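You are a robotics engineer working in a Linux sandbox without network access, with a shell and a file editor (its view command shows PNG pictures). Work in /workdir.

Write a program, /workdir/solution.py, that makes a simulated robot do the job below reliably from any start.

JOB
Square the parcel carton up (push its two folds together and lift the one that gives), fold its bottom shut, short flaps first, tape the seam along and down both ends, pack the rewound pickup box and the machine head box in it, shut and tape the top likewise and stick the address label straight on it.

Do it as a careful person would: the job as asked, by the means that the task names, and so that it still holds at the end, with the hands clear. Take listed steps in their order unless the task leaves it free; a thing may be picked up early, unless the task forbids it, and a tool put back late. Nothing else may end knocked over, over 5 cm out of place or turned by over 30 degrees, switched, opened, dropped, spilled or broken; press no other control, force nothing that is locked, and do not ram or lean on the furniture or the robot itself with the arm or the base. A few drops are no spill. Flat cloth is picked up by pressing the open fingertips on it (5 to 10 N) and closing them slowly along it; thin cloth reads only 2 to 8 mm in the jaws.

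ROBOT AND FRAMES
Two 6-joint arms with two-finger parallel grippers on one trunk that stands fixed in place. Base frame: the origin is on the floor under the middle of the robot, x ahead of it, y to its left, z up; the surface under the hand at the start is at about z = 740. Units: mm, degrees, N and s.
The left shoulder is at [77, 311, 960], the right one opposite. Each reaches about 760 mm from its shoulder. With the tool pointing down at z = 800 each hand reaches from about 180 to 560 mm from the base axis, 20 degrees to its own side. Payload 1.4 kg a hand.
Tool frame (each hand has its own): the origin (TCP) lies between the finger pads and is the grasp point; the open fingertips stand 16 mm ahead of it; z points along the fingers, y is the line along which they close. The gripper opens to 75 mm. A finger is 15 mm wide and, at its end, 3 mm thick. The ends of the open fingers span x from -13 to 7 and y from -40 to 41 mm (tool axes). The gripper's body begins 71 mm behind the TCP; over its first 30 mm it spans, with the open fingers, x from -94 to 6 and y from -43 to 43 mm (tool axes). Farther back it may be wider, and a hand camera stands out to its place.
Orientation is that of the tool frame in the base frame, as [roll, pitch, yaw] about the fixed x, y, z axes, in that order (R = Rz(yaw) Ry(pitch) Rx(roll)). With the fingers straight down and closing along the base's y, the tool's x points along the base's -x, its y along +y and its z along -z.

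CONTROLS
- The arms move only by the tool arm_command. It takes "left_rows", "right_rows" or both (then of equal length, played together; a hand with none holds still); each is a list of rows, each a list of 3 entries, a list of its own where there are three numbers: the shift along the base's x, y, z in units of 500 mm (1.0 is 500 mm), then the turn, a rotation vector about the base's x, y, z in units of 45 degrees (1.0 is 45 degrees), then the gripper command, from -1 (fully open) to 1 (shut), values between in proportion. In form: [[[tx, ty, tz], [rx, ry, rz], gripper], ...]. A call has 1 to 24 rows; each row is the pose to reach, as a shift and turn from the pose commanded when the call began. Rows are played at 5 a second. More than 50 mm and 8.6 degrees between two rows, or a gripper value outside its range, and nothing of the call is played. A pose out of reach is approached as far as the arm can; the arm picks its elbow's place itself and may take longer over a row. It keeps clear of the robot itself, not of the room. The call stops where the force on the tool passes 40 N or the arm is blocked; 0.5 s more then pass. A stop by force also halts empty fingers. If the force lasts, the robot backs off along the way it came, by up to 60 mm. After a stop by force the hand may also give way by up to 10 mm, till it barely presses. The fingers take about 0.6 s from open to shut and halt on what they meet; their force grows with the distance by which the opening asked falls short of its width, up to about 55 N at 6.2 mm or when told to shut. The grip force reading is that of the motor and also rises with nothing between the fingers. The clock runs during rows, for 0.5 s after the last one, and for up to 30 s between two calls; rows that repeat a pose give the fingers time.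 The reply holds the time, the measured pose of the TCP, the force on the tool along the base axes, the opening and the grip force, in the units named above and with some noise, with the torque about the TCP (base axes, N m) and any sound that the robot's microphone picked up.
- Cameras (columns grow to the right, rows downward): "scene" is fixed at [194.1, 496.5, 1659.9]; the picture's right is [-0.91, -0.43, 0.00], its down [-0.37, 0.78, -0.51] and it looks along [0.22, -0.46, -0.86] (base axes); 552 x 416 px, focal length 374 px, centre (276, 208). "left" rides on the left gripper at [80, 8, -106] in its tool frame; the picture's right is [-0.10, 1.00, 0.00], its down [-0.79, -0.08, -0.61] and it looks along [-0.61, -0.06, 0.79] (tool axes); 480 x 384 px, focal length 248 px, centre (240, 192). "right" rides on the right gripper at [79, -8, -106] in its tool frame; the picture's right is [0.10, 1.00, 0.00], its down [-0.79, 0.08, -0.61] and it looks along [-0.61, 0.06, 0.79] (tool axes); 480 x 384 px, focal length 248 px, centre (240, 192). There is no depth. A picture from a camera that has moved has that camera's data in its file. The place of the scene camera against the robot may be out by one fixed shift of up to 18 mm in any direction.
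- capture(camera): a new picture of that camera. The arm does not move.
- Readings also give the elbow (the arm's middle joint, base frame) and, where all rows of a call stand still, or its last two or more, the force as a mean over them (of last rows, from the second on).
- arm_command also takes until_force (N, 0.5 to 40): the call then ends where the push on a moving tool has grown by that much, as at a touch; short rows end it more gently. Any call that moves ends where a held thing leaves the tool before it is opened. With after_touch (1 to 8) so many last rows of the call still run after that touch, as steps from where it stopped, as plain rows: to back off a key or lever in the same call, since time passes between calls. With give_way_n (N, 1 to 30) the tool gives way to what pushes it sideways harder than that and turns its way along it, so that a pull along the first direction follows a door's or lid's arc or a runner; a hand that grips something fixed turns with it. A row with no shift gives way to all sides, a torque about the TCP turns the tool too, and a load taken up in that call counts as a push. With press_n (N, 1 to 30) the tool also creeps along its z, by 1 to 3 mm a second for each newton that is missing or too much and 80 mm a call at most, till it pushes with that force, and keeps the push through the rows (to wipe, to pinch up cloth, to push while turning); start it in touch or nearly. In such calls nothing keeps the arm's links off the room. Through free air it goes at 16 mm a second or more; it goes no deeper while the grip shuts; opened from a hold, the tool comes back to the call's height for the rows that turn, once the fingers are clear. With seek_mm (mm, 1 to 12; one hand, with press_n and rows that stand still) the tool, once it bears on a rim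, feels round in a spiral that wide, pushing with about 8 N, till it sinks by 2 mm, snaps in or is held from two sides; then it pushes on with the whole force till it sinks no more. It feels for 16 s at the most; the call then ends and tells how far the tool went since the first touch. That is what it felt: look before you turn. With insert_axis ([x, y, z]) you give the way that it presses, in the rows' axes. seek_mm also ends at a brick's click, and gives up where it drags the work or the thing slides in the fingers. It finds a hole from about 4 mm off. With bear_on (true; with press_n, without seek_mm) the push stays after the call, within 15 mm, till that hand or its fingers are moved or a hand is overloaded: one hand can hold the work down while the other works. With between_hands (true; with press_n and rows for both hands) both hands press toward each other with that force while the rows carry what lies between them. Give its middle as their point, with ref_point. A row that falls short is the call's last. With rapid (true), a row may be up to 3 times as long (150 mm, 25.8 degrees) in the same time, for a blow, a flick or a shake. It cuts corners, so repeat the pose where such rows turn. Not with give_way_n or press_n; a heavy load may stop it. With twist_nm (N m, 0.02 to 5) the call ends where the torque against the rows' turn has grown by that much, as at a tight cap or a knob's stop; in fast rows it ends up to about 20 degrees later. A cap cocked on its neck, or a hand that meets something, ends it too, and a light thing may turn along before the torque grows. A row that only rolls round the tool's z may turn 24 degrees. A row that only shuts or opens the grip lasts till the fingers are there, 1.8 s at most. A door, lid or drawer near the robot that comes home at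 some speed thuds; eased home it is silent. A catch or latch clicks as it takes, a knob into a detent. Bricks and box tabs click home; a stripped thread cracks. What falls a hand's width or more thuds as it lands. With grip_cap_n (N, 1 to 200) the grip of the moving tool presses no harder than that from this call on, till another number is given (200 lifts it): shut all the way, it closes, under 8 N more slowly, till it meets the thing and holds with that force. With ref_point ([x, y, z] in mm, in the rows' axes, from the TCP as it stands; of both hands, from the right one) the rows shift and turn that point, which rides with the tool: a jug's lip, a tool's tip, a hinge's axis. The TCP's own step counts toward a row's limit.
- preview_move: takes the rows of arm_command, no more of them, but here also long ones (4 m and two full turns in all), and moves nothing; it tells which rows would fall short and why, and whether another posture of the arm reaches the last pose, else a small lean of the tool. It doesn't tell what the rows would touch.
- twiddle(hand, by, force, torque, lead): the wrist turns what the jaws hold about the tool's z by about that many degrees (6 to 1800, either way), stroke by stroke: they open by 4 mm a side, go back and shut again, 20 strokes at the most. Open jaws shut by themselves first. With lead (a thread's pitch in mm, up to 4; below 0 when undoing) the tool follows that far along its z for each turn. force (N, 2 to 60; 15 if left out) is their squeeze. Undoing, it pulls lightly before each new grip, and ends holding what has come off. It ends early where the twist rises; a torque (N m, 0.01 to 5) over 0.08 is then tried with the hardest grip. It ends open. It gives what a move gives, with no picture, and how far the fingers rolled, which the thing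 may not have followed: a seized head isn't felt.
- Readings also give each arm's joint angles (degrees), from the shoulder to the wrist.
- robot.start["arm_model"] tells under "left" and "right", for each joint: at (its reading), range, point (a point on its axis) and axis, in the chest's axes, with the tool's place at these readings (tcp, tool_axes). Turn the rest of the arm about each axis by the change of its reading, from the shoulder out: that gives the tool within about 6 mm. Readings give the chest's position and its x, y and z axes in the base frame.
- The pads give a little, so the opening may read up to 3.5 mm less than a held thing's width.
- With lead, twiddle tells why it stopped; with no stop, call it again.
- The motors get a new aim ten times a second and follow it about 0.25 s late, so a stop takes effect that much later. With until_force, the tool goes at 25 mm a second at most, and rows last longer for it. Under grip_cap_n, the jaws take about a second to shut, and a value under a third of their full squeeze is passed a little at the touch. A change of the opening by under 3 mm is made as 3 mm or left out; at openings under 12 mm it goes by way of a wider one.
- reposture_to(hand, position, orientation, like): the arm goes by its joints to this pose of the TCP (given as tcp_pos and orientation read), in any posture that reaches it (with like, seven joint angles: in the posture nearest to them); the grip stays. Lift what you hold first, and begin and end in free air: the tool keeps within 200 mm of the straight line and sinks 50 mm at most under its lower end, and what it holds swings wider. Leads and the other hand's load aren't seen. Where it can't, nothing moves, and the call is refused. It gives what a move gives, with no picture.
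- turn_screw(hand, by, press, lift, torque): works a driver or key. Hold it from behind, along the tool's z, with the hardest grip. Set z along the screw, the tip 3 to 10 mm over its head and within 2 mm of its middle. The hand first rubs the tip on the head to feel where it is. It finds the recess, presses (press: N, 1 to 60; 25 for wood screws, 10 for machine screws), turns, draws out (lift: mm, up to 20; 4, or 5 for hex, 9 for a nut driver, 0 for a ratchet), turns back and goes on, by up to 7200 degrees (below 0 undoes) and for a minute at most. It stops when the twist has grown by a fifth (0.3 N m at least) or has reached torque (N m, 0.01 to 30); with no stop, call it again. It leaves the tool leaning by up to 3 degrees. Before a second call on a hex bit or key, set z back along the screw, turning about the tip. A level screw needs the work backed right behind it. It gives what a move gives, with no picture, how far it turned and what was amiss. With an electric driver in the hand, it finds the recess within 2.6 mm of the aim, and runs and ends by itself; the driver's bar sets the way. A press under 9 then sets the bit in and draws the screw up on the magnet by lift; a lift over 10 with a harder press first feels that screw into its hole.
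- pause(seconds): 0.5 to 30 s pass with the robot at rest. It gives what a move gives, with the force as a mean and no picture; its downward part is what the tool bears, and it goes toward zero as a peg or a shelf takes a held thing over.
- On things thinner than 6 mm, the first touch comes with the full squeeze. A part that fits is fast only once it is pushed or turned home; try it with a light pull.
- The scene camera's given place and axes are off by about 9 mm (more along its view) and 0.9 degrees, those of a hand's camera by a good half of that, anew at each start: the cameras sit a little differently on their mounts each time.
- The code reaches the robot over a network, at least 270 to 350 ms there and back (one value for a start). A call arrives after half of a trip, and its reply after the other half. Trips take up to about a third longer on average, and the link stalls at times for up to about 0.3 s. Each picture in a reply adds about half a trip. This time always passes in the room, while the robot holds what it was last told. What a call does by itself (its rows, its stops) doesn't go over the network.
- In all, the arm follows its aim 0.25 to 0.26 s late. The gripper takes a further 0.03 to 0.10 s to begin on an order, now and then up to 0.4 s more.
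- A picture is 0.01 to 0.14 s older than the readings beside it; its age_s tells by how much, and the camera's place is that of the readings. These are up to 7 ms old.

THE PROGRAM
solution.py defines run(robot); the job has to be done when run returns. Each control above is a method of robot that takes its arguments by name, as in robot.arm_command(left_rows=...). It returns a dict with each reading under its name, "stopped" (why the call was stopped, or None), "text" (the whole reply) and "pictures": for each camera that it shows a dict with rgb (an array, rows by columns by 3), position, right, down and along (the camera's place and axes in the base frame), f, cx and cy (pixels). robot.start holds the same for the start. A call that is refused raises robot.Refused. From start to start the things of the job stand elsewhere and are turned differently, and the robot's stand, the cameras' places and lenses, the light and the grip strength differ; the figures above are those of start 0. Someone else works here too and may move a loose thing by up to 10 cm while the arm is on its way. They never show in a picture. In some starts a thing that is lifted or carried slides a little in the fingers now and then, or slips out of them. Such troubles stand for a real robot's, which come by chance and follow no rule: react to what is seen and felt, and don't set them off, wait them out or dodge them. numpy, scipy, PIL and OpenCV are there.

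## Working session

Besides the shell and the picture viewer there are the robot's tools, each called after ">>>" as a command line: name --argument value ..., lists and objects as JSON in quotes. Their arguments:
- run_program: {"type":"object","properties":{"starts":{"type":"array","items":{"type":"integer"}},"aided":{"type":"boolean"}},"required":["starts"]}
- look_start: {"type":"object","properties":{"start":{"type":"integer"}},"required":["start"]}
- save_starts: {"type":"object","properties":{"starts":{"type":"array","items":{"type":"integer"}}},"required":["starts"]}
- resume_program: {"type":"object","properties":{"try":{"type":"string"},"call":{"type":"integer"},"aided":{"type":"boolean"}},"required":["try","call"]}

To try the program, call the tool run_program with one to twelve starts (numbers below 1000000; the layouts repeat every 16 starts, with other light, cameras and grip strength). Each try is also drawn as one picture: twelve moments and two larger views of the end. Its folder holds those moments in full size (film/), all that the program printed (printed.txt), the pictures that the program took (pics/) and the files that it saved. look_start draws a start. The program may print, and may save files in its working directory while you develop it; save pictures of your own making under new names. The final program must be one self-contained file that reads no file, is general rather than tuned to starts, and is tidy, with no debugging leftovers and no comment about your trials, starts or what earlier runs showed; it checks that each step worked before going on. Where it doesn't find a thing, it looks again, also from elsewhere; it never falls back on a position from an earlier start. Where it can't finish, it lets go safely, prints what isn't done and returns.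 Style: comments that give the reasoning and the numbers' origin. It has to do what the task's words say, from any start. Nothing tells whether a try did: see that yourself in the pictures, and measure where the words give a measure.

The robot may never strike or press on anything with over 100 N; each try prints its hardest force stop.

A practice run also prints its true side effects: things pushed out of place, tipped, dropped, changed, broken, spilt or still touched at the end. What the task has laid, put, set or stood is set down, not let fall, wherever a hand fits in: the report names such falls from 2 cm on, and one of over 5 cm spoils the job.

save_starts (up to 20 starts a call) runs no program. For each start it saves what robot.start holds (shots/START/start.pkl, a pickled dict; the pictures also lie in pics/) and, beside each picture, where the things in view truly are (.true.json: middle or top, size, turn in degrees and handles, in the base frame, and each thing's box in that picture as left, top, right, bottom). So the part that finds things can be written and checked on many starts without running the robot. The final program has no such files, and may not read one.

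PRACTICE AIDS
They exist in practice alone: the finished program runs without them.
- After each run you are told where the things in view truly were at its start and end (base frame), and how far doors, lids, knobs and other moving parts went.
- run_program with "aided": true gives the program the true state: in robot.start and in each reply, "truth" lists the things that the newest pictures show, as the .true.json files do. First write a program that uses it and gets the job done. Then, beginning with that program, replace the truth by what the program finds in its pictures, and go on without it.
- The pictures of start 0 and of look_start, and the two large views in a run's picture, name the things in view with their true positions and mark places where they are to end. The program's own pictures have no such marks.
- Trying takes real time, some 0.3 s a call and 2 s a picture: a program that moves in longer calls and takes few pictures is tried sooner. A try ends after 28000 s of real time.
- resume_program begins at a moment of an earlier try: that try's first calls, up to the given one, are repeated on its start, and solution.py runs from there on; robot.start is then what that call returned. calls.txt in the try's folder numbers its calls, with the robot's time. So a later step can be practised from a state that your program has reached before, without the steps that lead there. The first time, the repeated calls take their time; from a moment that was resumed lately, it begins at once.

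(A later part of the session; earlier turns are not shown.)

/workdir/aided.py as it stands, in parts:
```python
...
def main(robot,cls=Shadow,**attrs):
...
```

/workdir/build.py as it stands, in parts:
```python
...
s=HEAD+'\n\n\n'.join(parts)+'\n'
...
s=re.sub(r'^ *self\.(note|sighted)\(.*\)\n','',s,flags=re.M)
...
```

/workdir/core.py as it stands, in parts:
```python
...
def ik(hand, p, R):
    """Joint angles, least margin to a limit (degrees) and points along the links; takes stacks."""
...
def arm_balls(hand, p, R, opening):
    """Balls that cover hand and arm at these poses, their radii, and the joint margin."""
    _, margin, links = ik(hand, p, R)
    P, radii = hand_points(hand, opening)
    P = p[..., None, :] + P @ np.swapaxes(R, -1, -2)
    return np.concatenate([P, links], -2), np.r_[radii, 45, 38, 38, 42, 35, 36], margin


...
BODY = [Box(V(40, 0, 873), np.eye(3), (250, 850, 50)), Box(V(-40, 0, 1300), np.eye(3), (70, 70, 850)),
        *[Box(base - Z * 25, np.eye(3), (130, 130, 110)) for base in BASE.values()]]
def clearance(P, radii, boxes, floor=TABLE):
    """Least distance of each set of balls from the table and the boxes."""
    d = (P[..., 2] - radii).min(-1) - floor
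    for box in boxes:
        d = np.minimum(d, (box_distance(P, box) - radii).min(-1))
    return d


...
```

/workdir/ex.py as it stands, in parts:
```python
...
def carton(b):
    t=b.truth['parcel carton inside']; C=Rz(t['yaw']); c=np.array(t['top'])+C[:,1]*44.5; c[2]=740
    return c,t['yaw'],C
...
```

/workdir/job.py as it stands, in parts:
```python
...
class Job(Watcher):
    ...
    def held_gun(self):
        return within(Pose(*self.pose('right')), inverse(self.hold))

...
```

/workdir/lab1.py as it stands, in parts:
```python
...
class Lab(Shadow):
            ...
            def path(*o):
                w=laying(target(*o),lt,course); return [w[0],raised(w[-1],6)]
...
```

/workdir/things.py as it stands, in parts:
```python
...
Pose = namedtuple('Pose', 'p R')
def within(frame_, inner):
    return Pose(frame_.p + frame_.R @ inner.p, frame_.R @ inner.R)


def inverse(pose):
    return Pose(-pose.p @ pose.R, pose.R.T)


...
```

```bash
cd /workdir; for f in core things eyes plan watch job; do cp $f.py old/${f}23a.py; done
cat > solution.py <<'E'
import os, sys
os.environ['OMP_NUM_THREADS'] = '1'
sys.path.insert(0, '/workdir')
from aided import *
class S(Shadow):
    def begin(s,step):
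        super().begin(step)
        if s.step.startswith(('tape','regroup')) and s.setbacks>1: raise Stop
    def note(s,tag,*more):
        if tag=='roll':
            s.tag='roll'
            g=s.held_gun(); w=within(Pose(*s.want['right'][:2]), inverse(s.hold)).p
            more=(*more,'astray',(g.p-w)@s.carton.R,'ik',round(ik('right',*s.want['right'][:2])[1]),'body',round(clearance(*arm_balls('right',*s.want['right'][:3])[:2],BODY,0)),'J',np.array(s.reply['right_joint angles']))
        super().note(tag,*more)
def run(robot): main(robot,S,until='check_strip2')
E
sed -n 1,200p watch.py
```

```text
from plan import *


# ---------------------------------------------------------------- finding the things

# How a thing is looked for: its model, the turns that are tried, and the height of its plainest outline.
Looks = namedtuple('Looks', 'model turns z')
LOOKS = {'carton': Looks(flat_faces, range(-150, -29, 6), TABLE + 7),
         'leaflet': Looks(leaflet_faces, range(-16, 17, 4), TABLE + 130),
         'feeder': Looks(feeder_faces, range(0, 360, 10), TABLE + 87),
         **{name: Looks(functools.partial(lying_box_faces, name, ON_BOARD + size[2]), range(0, 180, 10), ON_BOARD + size[2])
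            for name, size in GOODS.items()},
         'board': Looks(board_faces, (), ON_BOARD),
         'gun': Looks(gun_faces, range(0, 360, 10), TABLE + 50),
         'label': Looks(functools.partial(label_faces, ON_PARCEL), range(0, 180, 10), ON_PARCEL)}
AT_START = [name for name in LOOKS if name != 'label']
LOOSE = 40, 40, 15

# Likely sizes of an arm's lasting errors: its six joints, its place, and its camera's shift and turn on the mount.
BIASES = V(.5, .5, .5, 2.2, 2.2, 2.2, 6, 6, 2, 3, 3, 5, .3, .3, .3)
PLAY = np.diag(V(2, 2, 2, .6, .6, .6) ** 2)  # what those leave unexplained in one picture
SCENE_DOUBT = np.diag(V(10, 10, 10, .6, .6, .6) ** 2)


def sure(found, mm=12, seen=.3):
    return (found.inside > .5 and found.outline > .4 and found.inside + found.outline > 1.15 and found.seen > seen
            and found.error[:2].max() < mm and found.error[2] < 6)


def middle_of(name, pose):
    return pose.p - pose.R[:, 0] * 150 * (name == 'gun')


def camera_errors(hand, p, R, camera):
    """How the place and the turn of a hand's camera change with each of the arm's biases."""
    J = jacobian(hand, ik(hand, p, R)[0])
    joints = np.vstack([np.radians(J[:3] * 1000 + np.cross(J[3:].T, camera - p).T), J[3:]])
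    return np.c_[joints, np.eye(6, 3), block_diag(R, R)]


def table_edge(views):
    """Where the green begins, going out from the robot."""
    xs, steps = np.arange(120., 500, 2), 0
    for view in views:
        pixels = view.project(np.dstack([*np.meshgrid(xs, np.arange(-600., 300, 8)), np.full((113, len(xs)), TABLE)]))
        green, seen = (view.read(image, pixels) for image in (view.like('table'), view.open))
        steps += ((green[:, 8:] - green[:, :-8]) * seen[:, 8:] * seen[:, :-8]).sum(0)
    return xs[np.argmax(np.convolve(steps, np.ones(5), 'same'))] + 6


def clutter(views, known, edge, around):
    """Boxes round whatever else lies on the table near a point: what no view shows as green."""
    xs, ys = np.arange(edge + 20, 760, 5), np.arange(around[1] - 420, around[1] + 60, 5)
    points = np.dstack([*np.meshgrid(xs, ys), np.full((len(ys), len(xs)), TABLE + 10)])
    green = other = 0
    for view in views:
        for box in grown(known, 12):
            view.hide(corners_of(box))
        seen, like = (view.read(image, view.project(points)) for image in (view.open, view.like('table')))
        green, other = green + seen * like, other + seen * (1 - like)
    odd = cv2.morphologyEx(np.uint8((other > .5) & (green < .3)), cv2.MORPH_OPEN, np.ones((5, 5)))
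    tiles = [points[i:i + 24, j:j + 24][odd[i:i + 24, j:j + 24] > 0] for i in range(0, len(ys), 24) for j in range(0, len(xs), 24)]
    return [Box((tile.min(0) + tile.max(0)) / 2, np.eye(3), np.ptp(tile, axis=0) + (10, 10, 60)) for tile in tiles if len(tile) > 8]


class Watcher(Planner):
    def __init__(self, robot):
        super().__init__(robot)
        self.green, self.fix = {}, None  # each camera's shade of the table; the scene camera's error
        self.landmarks = {}  # name: faces, of the things that haven't been touched since they were seen
        self.knowledge = {hand: np.diag(BIASES ** -2) for hand in HANDS}  # inverse covariance of the biases
        self.goods, self.carton, self.flaps = {}, None, dict.fromkeys(SIDES, 0)
        self.packed, self.taped, self.label_on, self.lost = [], 0, None, set()
        self.creased, self.upright = set(), ON_FLAPS  # short flaps that were felt to fold; how the carton stands if it does

    def view(self, camera, hands=HANDS):
        """A new picture, without what these hands hide."""
        picture = self.call('capture', camera=camera)['pictures'][camera]
        if camera != 'scene':
            A = camera_errors(camera, *self.reading(camera), picture['position'])
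            view = View(picture, A @ self.bias[camera], A @ np.linalg.solve(self.knowledge[camera], A.T) + PLAY, self.green.get(camera))
            view.hand, view.errors = camera, A
        elif self.fix is None:
            view = View(picture, np.zeros(6), SCENE_DOUBT)
        else:
            view = View(picture, self.fix, SCENE_DOUBT / 900, self.green[camera])
        self.green[camera] = view.green
        for box in BODY * (camera == 'scene'):
            view.hide(corners_of(box))
        for hand in hands:
            p, R = self.pose(hand)
            hide_arm(view, hand, p, R, self.opening(hand), hand == camera)
            if self.carries[hand] and hand != camera:
                view.hide(p + self.carries[hand][0] @ R.T, 20)
        return view

    def learn(self, views):
        """The readings are off mostly by a fixed angle in each joint. Every fitted picture of a hand's
        camera tells more about these, as a measurement does in a Kalman filter."""
        for view in views:
            if view.hand and (view.fix - view.usual) @ view.trust @ (view.fix - view.usual) < 40:
                after, A, hand = np.linalg.inv(view.doubt), view.errors, view.hand
                told = after - view.trust
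                blur = A.T @ np.linalg.inv(np.eye(6) + told @ PLAY)
                self.knowledge[hand] = self.knowledge[hand] + blur @ told @ A
                surprise = after @ view.fix - view.trust @ view.usual - told @ A @ self.bias[hand]
                self.bias[hand] = self.bias[hand] + np.linalg.solve(self.knowledge[hand], blur @ surprise)

    def glance(self, hand, target, distance=350, bearing=0, dip=80):
        """A picture that looks down by about this dip, with the target over the shut fingers."""
        side = 1 if hand == 'left' else -1
        place, axes = V(80, 8 * side, -106), frame(V(-.61, -.06 * side, .79), V(-.1 * side, 1, 0)) @ exp(X * 16)
        ahead = azimuth(target - BASE[hand])

        def viewing(az, slope, far, roll):
            along = heading(ahead + az) * cos(slope) - Z * sin(slope)
            R = frame(along, heading(ahead + az - 90)) @ Rz(roll) @ axes.T
            return [Way(target - along * far - R @ place, R, 0)]

        options = grid({bearing, bearing * .75, bearing * .5}, range(80, 29, -10), (distance, distance - 40), range(0, 360, 15))
        option = self.plan(hand, viewing, options, self.room() + self.arm(OTHER[hand]),
                           cost=lambda az, slope, far, roll: abs(az - bearing) / 8 + abs(dip - slope) / 4 + (distance - far) / 20)
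        self.go(hand, viewing(*option)[0])
        self.grip(hand, 0)  # the picture is older than the readings, so the arm must have come to rest
        return self.view(hand)

    def scenery(self, name=None):
        """What is known to be in the pictures besides this thing."""
        faces = [face for other, faces in self.landmarks.items() if other != name for face in faces]
        if name == 'carton' and self.packed and self.taped < 2:
            faces += prism(Pose(self.carton.at(0, 0, -HALF[2]), self.carton.R), oblong(-80, 80, -62, 62), 0, 44, '', 'goods')
        if name == 'label' or name in self.goods and self.in_carton(self.goods[name].p):
            faces += carton_faces(self.carton, self.flaps.values())
        return faces

    def in_carton(self, point):
        return bool(self.carton) and (abs((point - self.carton.c) @ self.carton.R)[:2] < HALF[:2]).all()

    def resting(self, name, x, y):
        """The height of a box's top at this place: on the board, in the carton or on the table."""
        point = V(x, y, TABLE + 6)
        on_board = box_distance(point, self.things['board'][0]) < 0
        return (ON_BOARD if on_board else TABLE + 2 * CARD * self.in_carton(point)) + GOODS[name][2]

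    def survey(self):
        """Finds the things in the scene camera's picture, and then from close by. The hands' cameras
        are where they are read to within 5 mm, so all pictures together also set the scene camera right."""
        for hand in HANDS:
            self.park(hand, *[V(x, y, TABLE + 20) for x in (300, 450, 600) for y in range(-550, 400, 100)])
        views, places = [self.view('scene')], {}
        self.search(views, places)
        wanted = [('left', 'carton'), ('left', 'feeder'), ('right', 'carton'), ('right', 'gun')]
        for turn in range(11):
            missing = [('right' if name in ('carton', 'gun', 'leaflet') else 'left', name) for name in AT_START if name not in places]
            if turn >= len(wanted) and not missing:
                break
            hand, name = wanted[turn] if turn < len(wanted) else missing[turn % len(missing)]
            target = self.expected(name, places)[0]
            if name == 'feeder':
                target = np.mean([self.expected(other, places)[0] for other in ('feeder', 'feeder', *GOODS)], 0)
            self.make_room(hand, target)
            views.append(self.glance(hand, target + Z * 20, 380, (0, 35, -35)[turn // 4 % 3]))
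            self.search(views, places)
        else:
            raise Trouble('not found: ' + ', '.join(name for _, name in missing))
        self.fix = views[0].fix
        self.learn(views)
        known = [box for name, boxes in self.things.items() for box in boxes]
        self.things['clutter'] = clutter(views, known, self.edge, self.gun.p)
        del self.landmarks['carton']

    def make_room(self, hand, point):
        """Parks the other hand if it is near."""
        if np.linalg.norm((self.want[OTHER[hand]].p - point)[:2]) < 380:
            self.park(OTHER[hand], point)

    def expected(self, name, places):
        """Where a thing is or is likely to be, and how far from there to look. The carton lies
        before the robot with the leaflet behind it, the gun to its right and the board to its left."""
        if name in places:
            return middle_of(name, placed(*places[name][:2], TABLE, places[name][2])), 40
        if name == 'carton' or 'carton' not in places:
            return V(470, -150, TABLE), 330
        flat = V(*places['carton'][:2], TABLE)
        if name in ('leaflet', 'gun'):
            return flat + (X * 270 if name == 'leaflet' else -Y * 310), 300
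        if name == 'feeder' or 'feeder' not in places:
            return flat + V(40, 400, 0), 300
        return V(*places['feeder'][:2], TABLE) - heading(places['feeder'][2]) * (67 if name == 'board' else 150), 120

    def search(self, views, places):
        """Looks in the newest view for what is still missing, and fits everything to all views."""
        view = views[-1]
        if len(views) > 1 and places:
            view.align(self.scenery())
            fit([view], lambda _: [], [0], [1], scenery=self.scenery())
        for name in AT_START:
            model, turns, z = LOOKS[name]
            if name == 'board':
                if name not in places and 'feeder' in places:
```

>>> run_program --starts '[193,194]' --aided true

```text
start 193: the program ran to its end; ended at 573 s after 261 calls; force stops 0; side effects: none; picture: runs/104_start193/film.png
truly, at the start (base frame, mm): rewound pickup box middle [526.0, 109.0, 772.0], turned -144.0 degrees; parcel carton inside top [356.0, -224.0, 818.0], turned -83.0 degrees; machine head box middle [473.0, 182.0, 769.0], turned -144.0 degrees; address label middle [374.0, 55.0, 827.0], turned 126.0 degrees; parcel carton left bottom flap middle [311.0, -195.0, 748.0], turned to 0.0 degrees (shut 90.0, open 0.0); parcel carton front bottom flap middle [312.0, -230.0, 742.0], turned to 0.0 degrees (shut 90.0, open 0.0); parcel carton left wall middle [395.0, -184.0, 748.0], turned to 2.0 degrees (shut 90.0, open 0.0); parcel carton left top flap middle [480.0, -173.0, 748.0], turned to 0.0 degrees (shut 90.0, open 0.0); parcel carton back bottom flap middle [331.0, -379.0, 751.0], turned to 0.0 degrees (shut 90.0, open 0.0); parcel carton front top flap middle [488.0, -207.0, 742.0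], turned to 0.0 degrees (shut 90.0, open 0.0); parcel carton back wall middle [419.0, -367.0, 751.0], turned to 178.0 degrees (shut 90.0, open 0.0); label feeder middle [353.0, 40.0, 789.0], turned 126.0 degrees; parcel carton back top flap middle [507.0, -356.0, 751.0], turned to 0.0 degrees (shut 90.0, open 0.0); olive work board middle [428.0, 94.0, 746.0], turned 126.0 degrees; carton leaflet middle [738.0, -289.0, 873.0], turned -91.0 degrees
truly, at the end (base frame, mm): parcel carton middle [292.0, -288.0, 866.0], turned -59.0 degrees; rewound pickup box middle [526.0, 109.0, 772.0], turned -144.0 degrees; parcel carton inside top [358.0, -248.0, 911.0], turned -59.0 degrees; machine head box middle [473.0, 182.0, 769.0], turned -144.0 degrees; address label middle [374.0, 55.0, 827.0], turned 126.0 degrees; red tape gun middle [361.0, -714.0, 769.0], turned 21.0 degrees; polishing cloth middle [446.0, -880.0, 758.0], its own corners [[380.0, -816.0, 741.0], [351.0, -896.0, 763.0], [502.0, -876.0, 741.0], [471.0, -774.0, 741.0]], 25% lying open; label feeder middle [353.0, 40.0, 789.0], turned 126.0 degrees; olive work board middle [428.0, 94.0, 746.0], turned 126.0 degrees; folded red t-shirt middle [429.0, -1139.0, 749.0], turned -91.0 degrees; folded red t-shirt middle [412.0, -1144.0, 769.0], turned -89.0 degrees; parcel carton left wall middle [300.0, -153.0, 866.0], turned to 89.6 degrees (shut 90.0, open 0.0); parcel carton left bottom flap middle [320.0, -186.0, 913.0], turned to 89.9 degrees (shut 90.0, open 0.0)
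truly, parts that move: parcel carton left bottom flap turns from 90 (shut) to 0 (open) degrees: 0 at the start, 0 to 134.5 on the way, 89.9 at the end; parcel carton front bottom flap turns from 90 (shut) to 0 (open) degrees: 0 at the start, -1.5 to 90.3 on the way, 90.2 at the end; parcel carton left wall turns from 90 (shut) to 0 (open) degrees: 2 at the start, 2 to 135 on the way, 89.6 at the end; parcel carton left top flap turns from 90 (shut) to 0 (open) degrees: 0 at the start, 0 to 0 on the way, 0 at the end; parcel carton back bottom flap turns from 90 (shut) to 0 (open) degrees: 0 at the start, -36.1 to 90.3 on the way, 89.6 at the end; parcel carton front top flap turns from 90 (shut) to 0 (open) degrees: 0 at the start, -1.2 to 12 on the way, 0.9 at the end; parcel carton back wall turns from 90 (shut) to 0 (open) degrees: 178 at the start, 45 to 178 on the way, 90.4 at the end; parcel carton back top flap turns from 90 (shut) to 0 (open) degrees: 0 at the start, -3.6 to 4.3 on the way, 0.6 at the end

start 194: the program ran to its end; ended at 618 s after 279 calls; force stops 0; side effects: none; picture: runs/104_start194/film.png
truly, at the start (base frame, mm): rewound pickup box middle [447.0, 72.0, 772.0], turned 86.0 degrees; parcel carton inside top [395.0, -196.0, 818.0], turned -125.0 degrees; machine head box middle [537.0, 66.0, 769.0], turned 86.0 degrees; address label middle [502.0, 223.0, 827.0], turned -4.0 degrees; parcel carton back bottom flap middle [273.0, -294.0, 751.0], turned to 0.0 degrees (shut 90.0, open 0.0); parcel carton front bottom flap middle [359.0, -170.0, 742.0], turned to 0.0 degrees (shut 90.0, open 0.0); parcel carton left bottom flap middle [382.0, -144.0, 748.0], turned to 0.0 degrees (shut 90.0, open 0.0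); parcel carton right bottom flap middle [256.0, -325.0, 744.0], turned to -0.0 degrees (shut 90.0, open 0.0); parcel carton back wall middle [346.0, -344.0, 751.0], turned to 178.0 degrees (shut 90.0, open 0.0); parcel carton left wall middle [451.0, -192.0, 748.0], turned to 2.0 degrees (shut 90.0, open 0.0); parcel carton right wall middle [326.0, -373.0, 744.0], turned to 2.0 degrees (shut 90.0, open 0.0); parcel carton back top flap middle [419.0, -395.0, 751.0], turned to 0.0 degrees (shut 90.0, open 0.0); parcel carton front top flap middle [504.0, -272.0, 742.0], turned to 0.0 degrees (shut 90.0, open 0.0); parcel carton left top flap middle [521.0, -241.0, 748.0], turned to 0.0 degrees (shut 90.0, open 0.0); olive work board middle [498.0, 157.0, 746.0], turned -4.0 degrees; parcel carton right top flap middle [396.0, -422.0, 744.0], turned to -0.0 degrees (shut 90.0, open 0.0)
truly, at the end (base frame, mm): parcel carton middle [317.0, -211.0, 866.0], turned -55.0 degrees; rewound pickup box middle [447.0, 72.0, 772.0], turned 86.0 degrees; parcel carton inside top [380.0, -167.0, 911.0], turned -55.0 degrees; machine head box middle [537.0, 66.0, 769.0], turned 86.0 degrees; address label middle [502.0, 223.0, 827.0], turned -4.0 degrees; label feeder middle [504.0, 249.0, 789.0], turned -4.0 degrees; olive work board middle [498.0, 157.0, 746.0], turned -4.0 degrees; parcel carton left wall middle [316.0, -76.0, 866.0], turned to 89.6 degrees (shut 90.0, open 0.0); parcel carton left bottom flap middle [338.0, -107.0, 913.0], turned to 90.0 degrees (shut 90.0, open 0.0); parcel carton front bottom flap middle [348.0, -189.0, 917.0], turned to 90.2 degrees (shut 90.0, open 0.0); parcel carton front top flap middle [318.0, -211.0, 778.0], turned to 1.7 degrees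 (shut 90.0, open 0.0); parcel carton right bottom flap middle [423.0, -228.0, 913.0], turned to 90.0 degrees (shut 90.0, open 0.0); parcel carton right wall middle [445.0, -259.0, 866.0], turned to 89.6 degrees (shut 90.0, open 0.0); parcel carton back bottom flap middle [412.0, -146.0, 917.0], turned to 90.3 degrees (shut 90.0, open 0.0); parcel carton back wall middle [443.0, -124.0, 866.0], turned to 90.4 degrees (shut 90.0, open 0.0); parcel carton right top flap middle [445.0, -259.0, 782.0], turned to -0.5 degrees (shut 90.0, open 0.0)
truly, parts that move: parcel carton back bottom flap turns from 90 (shut) to 0 (open) degrees: 0 at the start, -34.8 to 90.3 on the way, 90.3 at the end; parcel carton front bottom flap turns from 90 (shut) to 0 (open) degrees: 0 at the start, -1.5 to 90.3 on the way, 90.2 at the end; parcel carton left bottom flap turns from 90 (shut) to 0 (open) degrees: 0 at the start, 0 to 133 on the way, 90 at the end; parcel carton right bottom flap turns from 90 (shut) to 0 (open) degrees: -0 at the start, -0 to 135 on the way, 90 at the end; parcel carton back wall turns from 90 (shut) to 0 (open) degrees: 178 at the start, 45 to 178 on the way, 90.4 at the end; parcel carton left wall turns from 90 (shut) to 0 (open) degrees: 2 at the start, 2 to 135 on the way, 89.6 at the end; parcel carton right wall turns from 90 (shut) to 0 (open) degrees: 2 at the start, 2 to 135 on the way, 89.6 at the end; parcel carton back top flap turns from 90 (shut) to 0 (open) degrees: 0 at the start, -4.1 to 5.3 on the way, 1.3 at the end
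```

```bash
cd /workdir; cp old/solution_b.py solution.py; sed -n 200,440p watch.py
```

```text
                if name not in places and 'feeder' in places:
                    places[name] = V(*self.expected(name, places)[0][:2], places['feeder'][2])
            elif name not in places or name in (*GOODS, 'gun'):
                middle, reach = self.expected(name, {other: place for other, place in places.items() if other != name})
                found = seek([view], model, grid(turns), z, middle, reach, LOOSE, self.scenery(name))
                self.sighted(name, found)
                if sure(found, 20):
                    places[name], self.landmarks[name] = found.values, model(*found.values)
                    view.correct(found.views[0].fix)
        if not places:
            return

        def everything(edge, *values):
            return table_faces(edge) + [face for k, name in enumerate(places) for face in LOOKS[name].model(*values[3 * k:3 * k + 3])]

        start = [table_edge(views), *np.concatenate(list(places.values()))]
        self.edge, *values = fit(views, everything, start, [40, *LOOSE * len(places)], reaches=(6, 4, 3, 2, 2), trust=2).values
        self.landmarks['table'] = table_faces(self.edge)
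        for name, place in zip(places, np.reshape(values, (-1, 3))):
            places[name] = place
            self.put(name, *place)

    def sighted(self, name, found):
        pass

    def put(self, name, x, y, yaw):
        """Takes note of where a thing has been seen."""
        model, _, top = LOOKS[name]
        if name in GOODS:
            top = top if self.fix is None else self.resting(name, x, y)
            model, self.goods[name] = functools.partial(lying_box_faces, name, top), placed(x, y, top, yaw)
            self.things[name] = [box_of(name, self.goods[name])]
        elif name == 'carton':
            self.lay_flat(x, y, yaw, 2)
        elif name == 'gun':
            self.gun = placed(x, y, TABLE + 29, yaw)
            self.things[name] = gun_boxes(self.gun)
        elif name == 'feeder':
            self.label = placed(x, y, top, yaw)
            self.things[name] = [Box(self.label.p + self.label.R @ V(26, 0, -38), self.label.R, (118, 120, 75))]
            self.things['overhang'] = [Box(self.label.p - self.label.R[:, 0] * 46, self.label.R, (34, 86, 14))]
        elif name == 'label':
            self.label_on = placed(x, y, top, yaw)
        elif name == 'board':
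            self.things[name] = [Box(V(x, y, TABLE + 6), Rz(yaw), (320, 200, 12))]
        else:
            self.things[name] = [Box(V(x, y, top), frame(Rz(yaw) @ V(152, 0, 262), heading(yaw - 90)), (422, 40, 305))]
        self.landmarks[name] = model(x, y, yaw)

    def lay_flat(self, x, y, yaw, angle):
        self.flat, self.angle = Pose(V(x, y, TABLE) - heading(yaw) * HALF[1] * cos(angle), Rz(yaw)), angle
        self.carton, self.things['carton'] = None, tube(self.flat, angle)

    # ------------------------------------------------------------ following the things

    def fit_carton(self, views, reach, carton, flaps):
        """Looks for the carton round where it is thought to be. Its values are its place and turn,
        the angle between its walls and those of its flaps."""
        def model(x, y, az, angle, *flaps):
            return carton_faces(posed(carton, x, y, az, angle), flaps)

        (x, y, z), angle, standing = carton.c, np.degrees(np.arccos(carton.skew)), carton.R[2, 2] > .5
        limp, open_ = carton.foot == ON_FLAPS and not standing, standing and min(flaps) < 80
        angles = (angle, 2.2, 25, 45, 65, 87) if limp and reach > 50 else (angle,)
        guesses = grid(azimuth(carton.R[:, 0]) + np.arange(-(reach // 18), reach // 18 + 1) * 6, angles, *zip(flaps))
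        spread, scenery = (*LOOSE, 12 if limp else 3, *[7 if open_ else 1] * 4), self.scenery('carton')
        found = seek(views, model, guesses, z, V(x, y, 0), reach, spread, scenery)
        if not open_ or reach < 50:
            return found

        # A flap may stand far from where it was bent to. Seen edgewise it fits nearly anywhere, so that has to show clearly.
        values = found.values
        for k, side in enumerate(SIDES, 4):
            tried = [values] + [np.where(np.arange(8) == k, angle, values) for angle in range(60 if side in self.creased else -72, 93, 4)]
            values = max(tried, key=lambda other: sum(view.evidence(model(*other), side) for view in found.views)
                         - min(abs(other[k] - flaps[k - 4]) / 6, 4))
        return fit(found.views, model, values, spread, None, scenery, (4, 3, 2, 2))

    def postures(self):
        """The carton and its flaps as they should be, and then as they would be if the last step has gone wrong."""
        if self.carton is None:
            middle = self.flat.p + self.flat.R[:, 0] * HALF[1] * cos(self.angle)
            return [(lying(*middle[:2], azimuth(-self.flat.R[:, 0]), self.angle, ON_FLAPS), (0, 0, 0, 0))]
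        carton, az = self.carton, azimuth(self.carton.R[:, 0])
        own = carton, [self.flaps[side] for side in SIDES]
        if self.taped > 1 or self.packed:
            return [own]
        if carton.R[2, 2] > .5:
            return [own, (lying(*carton.c[:2], az, 90, ON_BOTTOM if self.taped else ON_FLAPS), (0, 0, 0, 0))]
        standing = Carton(V(*carton.c[:2], TABLE + self.upright), Rz(az), self.upright, 0.)
        return [own, (standing, [90 * (self.taped and self.upright == ON_FLAPS)] * 4)]

    def locate(self, name, views, reach, any_posture=False):
        """Looks for a thing round where it is thought to be. Returns the fit, how far off that is,
        and the function that takes it for true."""
        pose = self.whereabouts(name)
        if name == 'carton':
            fits = []
            for carton, flaps in self.postures()[:None if any_posture else 1]:
                if not fits or fits[0][0].outline < .7:
                    fits.append((self.fit_carton(views, reach, carton, flaps), carton))
            found, carton = max(fits, key=lambda pair: merit(pair[0]))
            accept = functools.partial(self.put_carton, carton, *found.values)
        else:
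            def box(x, y, yaw):
                return lying_box_faces(name, self.resting(name, x, y), x, y, yaw)

            model, turns, z = LOOKS[name]._replace(model=box, z=pose.p[2]) if name in GOODS else LOOKS[name]
            turns = azimuth(pose.R[:, 0]) + (V(-8, 0, 8) if reach < 50 else np.arange(-1, 1, 2 / len(turns)) * len(turns) * 5)
            found = seek(views, model, grid(turns), z, pose.p, reach, LOOSE, self.scenery(name))
            accept = functools.partial(self.put, name, *found.values)
        x, y, yaw = found.values[:3]
        shift = middle_of(name, placed(x, y, pose.p[2], yaw)) - middle_of(name, pose)
        self.sighted(name, found)
        return found, np.linalg.norm([*shift[:2], 2 * wrap(yaw - azimuth(pose.R[:, 0]))]), accept

    def put_carton(self, carton, x, y, az, angle, *flaps):
        standing = carton.R[2, 2] > .5
        self.carton, self.flaps = posed(carton, x, y, az, angle), dict(zip(SIDES, np.multiply(flaps, standing)))
        self.flaps.update({side: max(self.flaps[side], 60) for side in self.creased if standing})
        if angle < 77 and carton.foot == ON_FLAPS and not standing:
            self.lay_flat(x, y, az + 180, angle if angle > 15 else 2)

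    def look_at(self, name, *hands):
        """Looks at a thing from where the hands are. Returns how far it is from where it was thought to be."""
        views = [self.view(camera) for camera in ('scene', *hands)]
        sightings = [self.locate(name, views, 30)]
        near, off, _ = sightings[0]
        if near.seen < .15:
            return 0
        if off > 12 or near.outline < .55 or not sure(near, 25, 0):
            sightings.append(self.locate(name, views, 130))
        for found, off, accept in sorted(sightings, key=lambda seen: -merit(seen[0])):
            if sure(found, 25, .15):
                accept()
                self.learn(found.views)
                return off
        if near.inside < .3:
            self.lost.add(name)
            raise Trouble(f'the {name} is not seen')
        return 0

    def confirm(self, name, *hands):
        """Someone may move a thing while the arm is on its way, so it is looked at just before it is touched."""
        if self.look_at(name, *hands) > 25:
            self.allow_for_carton()
            raise Moved(f'the {name} has been moved')

    def whereabouts(self, name):
        if name == 'carton':
            return Pose(*self.postures()[0][0][:2])
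        return {'gun': self.gun, 'feeder': self.label, 'label': self.label_on, **self.goods}[name]

    def find(self, name, hands=HANDS, reach=130):
        """Finds a thing anew with these hands out of the way; where the scene camera won't do, with theirs."""
        middle = middle_of(name, self.whereabouts(name))
        for hand in hands:
            self.park(hand, middle, *[middle + V(x, y, 50) for x in (-90, 90) for y in (-110, 110)])
        views = [self.view('scene')]
        for bearing in 0, 0, 40, -40, None:
            found, _, accept = self.locate(name, views, reach, True)
            # A flap that seems to have moved is looked at from a second side.
            odd = len(views) < 2 and name == 'carton' and abs(found.values[4:] - self.postures()[0][1])[2:].max() > 10
            if sure(found, 12 if name == 'gun' else 4) and (found.outline > .55 or len(views) > 2) and not odd:
                accept()
                self.allow_for_carton()
                self.lost.discard(name)
                return self.learn(found.views)
            if bearing is not None:
                hand = sorted(hands, key=lambda hand: np.linalg.norm(middle - BASE[hand]))[(len(views) - 1) % len(hands)]
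                if OTHER[hand] in hands:
                    self.make_room(hand, middle)
                views = [*views[:1], *views[1:][-2:], self.glance(hand, middle, 380, bearing)]
        raise Trouble(f'the {name} is not found')

    def allow_for_carton(self):
        if self.carton:
            self.things['carton'] = grown([self.carton.block(CARD if min(self.flaps.values()) > 80 else FLAP)], 5)

    def strip_contrast(self, hand):
        """How clearly the tape stands out from the card beside it, at the worst of some places along
        this hand's half of the seam and down to 30 mm on its end. Glare pales it, so any change counts."""
        carton, end = self.carton, 1 if hand == 'left' else -1
        target, faces = carton.top(end * 80, 0), carton_faces(self.carton, self.flaps.values())
        view = self.glance(hand, target, 270, wrap(azimuth(-end * carton.R[:, 0]) - azimuth(target - BASE[hand])), 40)
        view.align(faces)
        fit([view], lambda _: faces, [0], [1], reaches=(11, 7, 5, 4, 3, 2, 2))
        stations = [(x, 0) for x in (0, 35, 70, 100)] + [(HALF[0] + 2, z) for z in (-12, -21, -30)]
        middle, beside = (np.median(view.read(view.tones, view.project(np.array(
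            [[carton.top(end * x, y, z) for y in ys] for x, z in stations]))), 1) for ys in (range(-8, 9, 2), (-58, -50, -42, 42, 50, 58)))
        self.note('strip', 100 * np.linalg.norm((middle - beside)[:, :2], axis=1), 100 * (middle - beside)[:, 1], 100 * (middle - beside)[:, 2])
        return np.linalg.norm(middle - beside, axis=1).min()

    def grip_on_box(self, hand, name, hold):
        """Where the hand is on the box that it carries, which may have slid or turned between the pads."""
        def slid(*values):
            return Pose(hold.p + values[:3], exp(values[3:]) @ hold.R)

        def model(*values):
            return box_faces(name, within(Pose(*self.pose(hand)), inverse(slid(*values))), 'paper')

        view, usual = self.view(hand, [hand]), np.zeros(6)
        starts = sorted(grid((-8, 0, 8), (0,), range(-6, 19, 6), (0,), range(-24, 25, 8), (0,)),
                        key=lambda values: -view.judge(model(*values))[3])
        found = max((fit([copy.copy(view)], model, start, (6, 2, 6, 5, 8, 3), usual, reaches=(11, 11, 7, 5, 4, 3, 2, 2))
                     for start in [usual, *starts[:2]]), key=merit)
        self.sighted('hold', found)
        return slid(*found.values) if sure(found, 6) else hold

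    def see_laid_label(self, hand, goal):
        """Where the label is that this hand has brought down for this goal. To the scene camera, which
        looks aslant, a lifted end is like a turned one, so the other hand looks from above as well."""
        view, turns = self.view('scene'), grid(azimuth(goal.R[:, 0]) + np.arange(-16, 17, 8), (5,))
        choices = [[view]]
        with contextlib.suppress(Trouble):
            choices.insert(0, [view, self.glance(OTHER[hand], goal.p, 310)])
        for views in choices:
            found = seek(views, held_label_faces, turns, ON_PARCEL, goal.p, 40, (*LOOSE, 5), self.scenery('label'))
            self.sighted('laid', found)
            if sure(found, 5, .4):
                return placed(*found.values[:2], goal.p[2], found.values[2])
        here, there = (view.judge(label_faces(at.p[2], *at.p[:2], azimuth(at.R[:, 0]))) for at in (goal, self.label))
        if (there[0] > .5 * there[1] if there[1] > .25 * there[2] else here[0] < .15 * here[1]):
            raise Trouble('the label has not come along')
        return goal

    def tape_aside(self, gun):
        """How far the tape, which runs from the roll to the roller as a band 50 mm wide, is seen beside
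        where it would be on this gun. The left camera is set by the carton, so the result is too."""
        view, faces = self.view('left', ['left']), carton_faces(self.carton, self.flaps.values())
        view.align(faces)
        found = fit([view], lambda _: faces, [0], [1], reaches=(11, 7, 5, 4, 3, 2, 2))
        x, z = np.meshgrid(np.arange(-110., 0, 3), np.arange(-66., 67), indexing='ij')
        points = gun.p + np.dstack([x, np.interp(x, (-110, -60, 0), (6, 8, -5)), z]) @ gun.R.T
        rows = (points[..., 2] > self.carton.top(0, 0, 6)[2]).all(1)
        profile = view.read(view.like('orange'), view.project(points))[rows].mean(0)
        score = np.convolve(profile, np.repeat((-1, 1, -1), (8, 50, 8)), 'same') / 50
        self.sighted('tape', found._replace(values=V(score.argmax() - 66, score.max() * 100)))
        return gun.R[:, 2] * (score.argmax() - 66) if score.max() > .3 and found.outline > .5 else None
```

```bash
cd /workdir; sed -n '/== tape1/,$p' runs/104_start193/log.txt | cut -c1-220; echo; sed -n '/== tape1/,$p' runs/104_start194/log.txt | cut -c1-200 | head -70; grep spot runs/104_start19*/log.txt | head
```

```text
== tape1 call 205 t449 real 481 | bB=89 fB=90 fT=3 lB=90 lW=90 rB=90 in[356 -246 911] y-60 t90
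   see #209 gun 2v [500 -702 21] err[-7 8 1] o0.69 i0.73 s0.56
#212 t468 gun taken r:e[1 -1 -2]F[-1 -0 1]o22 
   see #214 carton 2v [352 -241 120 90 90 90 90 89] err[-5 5 -0 0 -0 0 0 -0] o0.78 i0.98 s0.50
   see #217 tape 1v [-4 92] true -13 o0.83 i0.99 s0.49
#218 t483 roll [-143 0 -53] [-0 -0 -1] astray [-4 0 2] ik 40 body 178 J [-28 -17 0 121 17 44 -37] 
#219 t485 roll [-117 0 -54] [6 -1 -1] astray [8 0 1] ik 42 body 174 J [-26 -20 0 124 17 45 -35] 
#220 t486 roll [-125 -0 -33] [7 1 1] astray [-0 -0 -1] ik 43 body 172 J [-25 -21 0 120 21 46 -34] RIP
#221 t488 roll [-125 -1 -16] [6 -0 0] astray [-0 -1 2] ik 43 body 172 J [-25 -21 0 116 24 46 -34] RIP
#222 t489 roll [-119 -10 9] [2 1 0] astray [5 -10 6] ik 45 body 170 J [-23 -22 0 113 27 47 -34] 
#223 t491 roll [-96 -2 13] [-0 -1 -1] astray [16 -2 1] ik 50 body 163 J [-18 -27 0 114 29 51 -33] 
#224 t493 roll [-95 2 10] [-0 -1 -8] astray [15 2 -1] ik 51 body 161 J [-17 -29 0 116 29 53 -33] RIP
#225 t496 roll [-37 -1 11] [0 -0 -6] astray [3 -1 0] ik 48 body 143 J [5 -41 0 123 27 75 -27] RIP
   see #226 tape 1v [-8 54] true -14 o0.78 i0.99 s0.49
   plan left pressing (0, 58, -90, 55, -60) 19
#231 t509 held down l:e[0 2 -2]F[0 -1 -12]o0 
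#233 t516 roll [81 -2 9] [1 -0 -5] astray [6 -2 -2] ik 28 body 77 J [80 -28 0 127 23 153 -14] RIP
#234 t517 roll [96 -2 9] [0 -1 -4] astray [6 -2 -2] ik 22 body 56 J [85 -22 0 125 24 158 -11] 
#235 t519 roll [101 -2 11] [0 -0 -4] astray [4 -2 -0] ik 20 body 47 J [88 -18 0 124 24 161 -10] RIP
#236 t520 roll [105 -2 10] [2 3 -3] astray [2 -2 -1] ik 19 body 44 J [88 -17 0 123 25 161 -10] 
#237 t521 roll [110 -3 11] [3 5 -3] astray [1 -3 -0] ik 19 body 40 J [89 -16 0 122 25 162 -8] 
#238 t523 roll [139 -3 -7] [0 0 -1] astray [24 -3 -18] ik 18 body 37 J [90 -14 0 121 26 160 -3] 
#239 t525 roll [128 -1 -15] [-1 -2 -0] astray [6 -1 -2] ik 16 body 27 J [92 -8 0 123 24 165 -4] 
#240 t526 roll [127 0 -15] [-3 -3 -1] astray [4 0 -2] ik 15 body 25 J [92 -8 0 123 24 165 -4] 
#241 t527 roll [123 3 -15] [-3 -3 0] astray [-1 3 -2] ik 15 body 22 J [92 -7 0 122 27 165 -2] 
#242 t528 roll [121 4 -14] [-7 -4 0] astray [-4 4 -1] ik 15 body 23 J [92 -6 0 122 27 165 -3] RIP
#243 t530 roll [126 -1 -32] [-6 1 -2] astray [2 -1 -0] ik 15 body 25 J [92 -7 0 127 18 165 -6] 
#244 t532 roll [125 2 -52] [-8 -4 -1] astray [1 2 -0] ik 15 body 25 J [92 -5 0 130 15 165 -5] 
#245 t533 roll [124 0 -50] [-7 -1 -1] astray [-1 0 2] ik 21 body 45 J [88 -15 0 132 15 160 -5] 
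  #246 ! heard: snap
#246 t535 roll [127 -2 -47] [-7 -1 -2] astray [2 -2 5] ik 27 body 63 J [84 -23 0 134 16 154 -4] 
#247 t538 roll [164 2 -52] [-0 -1 -1] astray [-1 2 0] ik 23 body 40 J [89 -14 0 126 23 158 5] 
#253 t554 taped l:e[1 -3 -1]F[-0 0 1]o75 r:e[1 -1 0]F[-1 -0 -0]o22 
   see #261 gun 2v [506 -703 22] err[-6 8 1] o0.73 i0.76 s0.53
#261 t572 gun put r:e[3 2 -2]F[-1 -0 1]o60 
== check_strip2 call 261 t572 real 643 | bB=90 fB=90 lB=90 lW=90 rB=90 in[358 -248 911] y-59 t90
CUT
bias [-0.4, 0.5, 0.0, 0.8, 2.6, 4.9, -0.8, -0.7, 0.3] [-0.5, 0.2, 0.1, 1.8, 2.4, -0.1, 3.2, 3.9, -0.5]

== tape1 call 212 t476 real 520 | bB=90 fB=90 lB=90 lW=90 rB=90 in[371 -167 911] y-57 t90
   see #216 gun 2v [574 -590 21] err[-7 0 1] o0.59 i0.66 s0.34
   see #216 gun 2v [574 -591 21] err[-7 0 1] o0.61 i0.66 s0.34
#219 t495 gun taken r:e[1 1 -2]F[-1 -0 1]o22 
   see #221 carton 2v [375 -171 125 90 90 90 90 90] err[-5 -4 0 0 -0 -0 -0 -0] o0.76 i0.93 s0.62
   see #224 tape 1v [6 93] true 6 o0.81 i1.00 s0.49
#225 t510 roll [-143 -3 -53] [0 1 0] astray [-3 -3 2] ik 51 body 183 J [-9 -12 0 121 7 52 -33] 
#226 t512 roll [-116 -2 -54] [6 0 -0] astray [8 -2 1] ik 52 body 181 J [-7 -14 0 122 7 53 -31] 
#227 t513 roll [-124 -4 -31] [7 1 2] astray [0 -4 1] ik 54 body 179 J [-6 -16 0 119 11 55 -31] RIP
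#228 t514 roll [-124 -4 -16] [7 1 1] astray [0 -4 2] ik 54 body 179 J [-6 -16 0 116 14 55 -31] RIP
#229 t516 roll [-118 -10 10] [2 1 0] astray [6 -10 7] ik 56 body 178 J [-4 -18 0 112 18 56 -31] 
#230 t518 roll [-98 -5 14] [0 0 -1] astray [14 -5 2] ik 62 body 172 J [1 -21 0 113 20 61 -31] 
#231 t520 roll [-96 -2 11] [-0 -0 -7] astray [13 -2 0] ik 61 body 171 J [3 -22 0 114 19 64 -31] RIP
#232 t523 roll [-36 -3 11] [1 1 -5] astray [4 -3 0] ik 55 body 158 J [23 -29 0 120 18 85 -28] RIP
   see #233 tape 1v [7 35] true 5 o0.70 i0.99 s0.49
   plan left pressing (0, 58, -105, 65, -60) 19
#239 t541 held down l:e[0 2 -1]F[-0 -1 -14]o0 
#241 t548 roll [78 -1 10] [1 0 -5] astray [3 -1 -1] ik 34 body 88 J [77 -14 0 120 10 143 -27] RIP
#242 t550 roll [94 -3 10] [1 1 -4] astray [4 -3 -1] ik 29 body 65 J [82 -9 0 118 8 148 -28] RIP
#243 t551 roll [100 -3 11] [1 1 -4] astray [3 -3 -0] ik 26 body 55 J [83 -6 0 118 8 150 -28] RIP
#244 t552 roll [107 -4 11] [1 2 -4] astray [4 -4 -0] ik 26 body 51 J [84 -5 0 116 8 150 -27] 
#245 t554 roll [115 -4 10] [1 1 -4] astray [6 -4 -1] ik 25 body 47 J [85 -4 0 115 9 151 -26] 
#246 t555 roll [136 -5 -8] [1 1 -1] astray [21 -5 -19] ik 25 body 43 J [86 -2 0 115 9 150 -22] 
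#247 t557 roll [127 -1 -15] [-1 -1 -0] astray [5 -1 -2] ik 22 body 34 J [88 2 0 117 4 155 -26] 
#248 t558 roll [126 -2 -13] [-2 -0 -0] astray [3 -2 0] ik 21 body 32 J [88 3 0 116 4 156 -27] 
#249 t559 roll [124 -1 -12] [-3 1 -0] astray [-1 -1 1] ik 21 body 31 J [88 3 0 116 4 156 -27] 
#250 t561 roll [122 2 -11] [-7 -2 -0] astray [-2 2 2] ik 21 body 31 J [88 3 0 116 5 157 -26] RIP
#251 t562 roll [125 0 -31] [-7 -2 -2] astray [0 0 1] ik 21 body 32 J [88 5 0 120 -1 157 -26] RIP
#252 t564 roll [125 -1 -48] [-7 -0 -1] astray [1 -1 4] ik 21 body 32 J [88 6 0 123 -7 157 -27] RIP
#253 t566 roll [124 -1 -49] [-6 -0 -1] astray [-0 -1 3] ik 28 body 51 J [84 -2 0 125 -2 151 -22] 
  #254 ! heard: snap
#254 t567 roll [126 -3 -47] [-7 -1 -2] astray [1 -3 5] ik 34 body 72 J [81 -9 0 126 1 145 -18] 
#255 t570 roll [163 -2 -51] [1 2 1] astray [-2 -2 1] ik 29 body 45 J [85 -2 0 120 5 148 -14] 
#261 t586 taped l:e[1 -1 -1]F[-0 0 1]o75 r:e[1 1 3]F[-1 0 -1]o22 
  #263 ! heard: thud stopped in row 9 (right hand): the held thing left the tool; the commanded pose is now the measured one
  TROUBLE stopped in row 9 (right hand): the held thing left the tool; the commanded pose is now the measured one @ tape:787 put_gun:720 go:81
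== regroup2 call 265 t597 real 686 | bB=90 fB=90 lB=90 lW=90 rB=90 in[380 -167 911] y-55 t90
   see #274 gun 1v [614 -317 136] err[-24 -5 10] o0.72 i0.85 s0.72 e6
   see #279 carton 1v [375 -172 125 90 90 90 90 90] err[-5 -4 0 0 -0 -0 -0 -1] o0.73 i0.84 s1.00
== check_strip2 call 279 t617 real 704 | bB=90 fB=90 lB=90 lW=90 rB=90 in[380 -167 911] y-55 t90
CUT
bias [0.5, 0.2, -0.1, 0.5, -1.6, 1.0, -5.3, 2.8, 0.1] [0.3, -0.3, 0.3, 1.7, -1.1, 5.1, 1.3, -3.6, 0.3]
runs/104_start193/log.txt:spot [360 -240 740] edge 197
runs/104_start194/log.txt:spot [360 -170 740] edge 195
```

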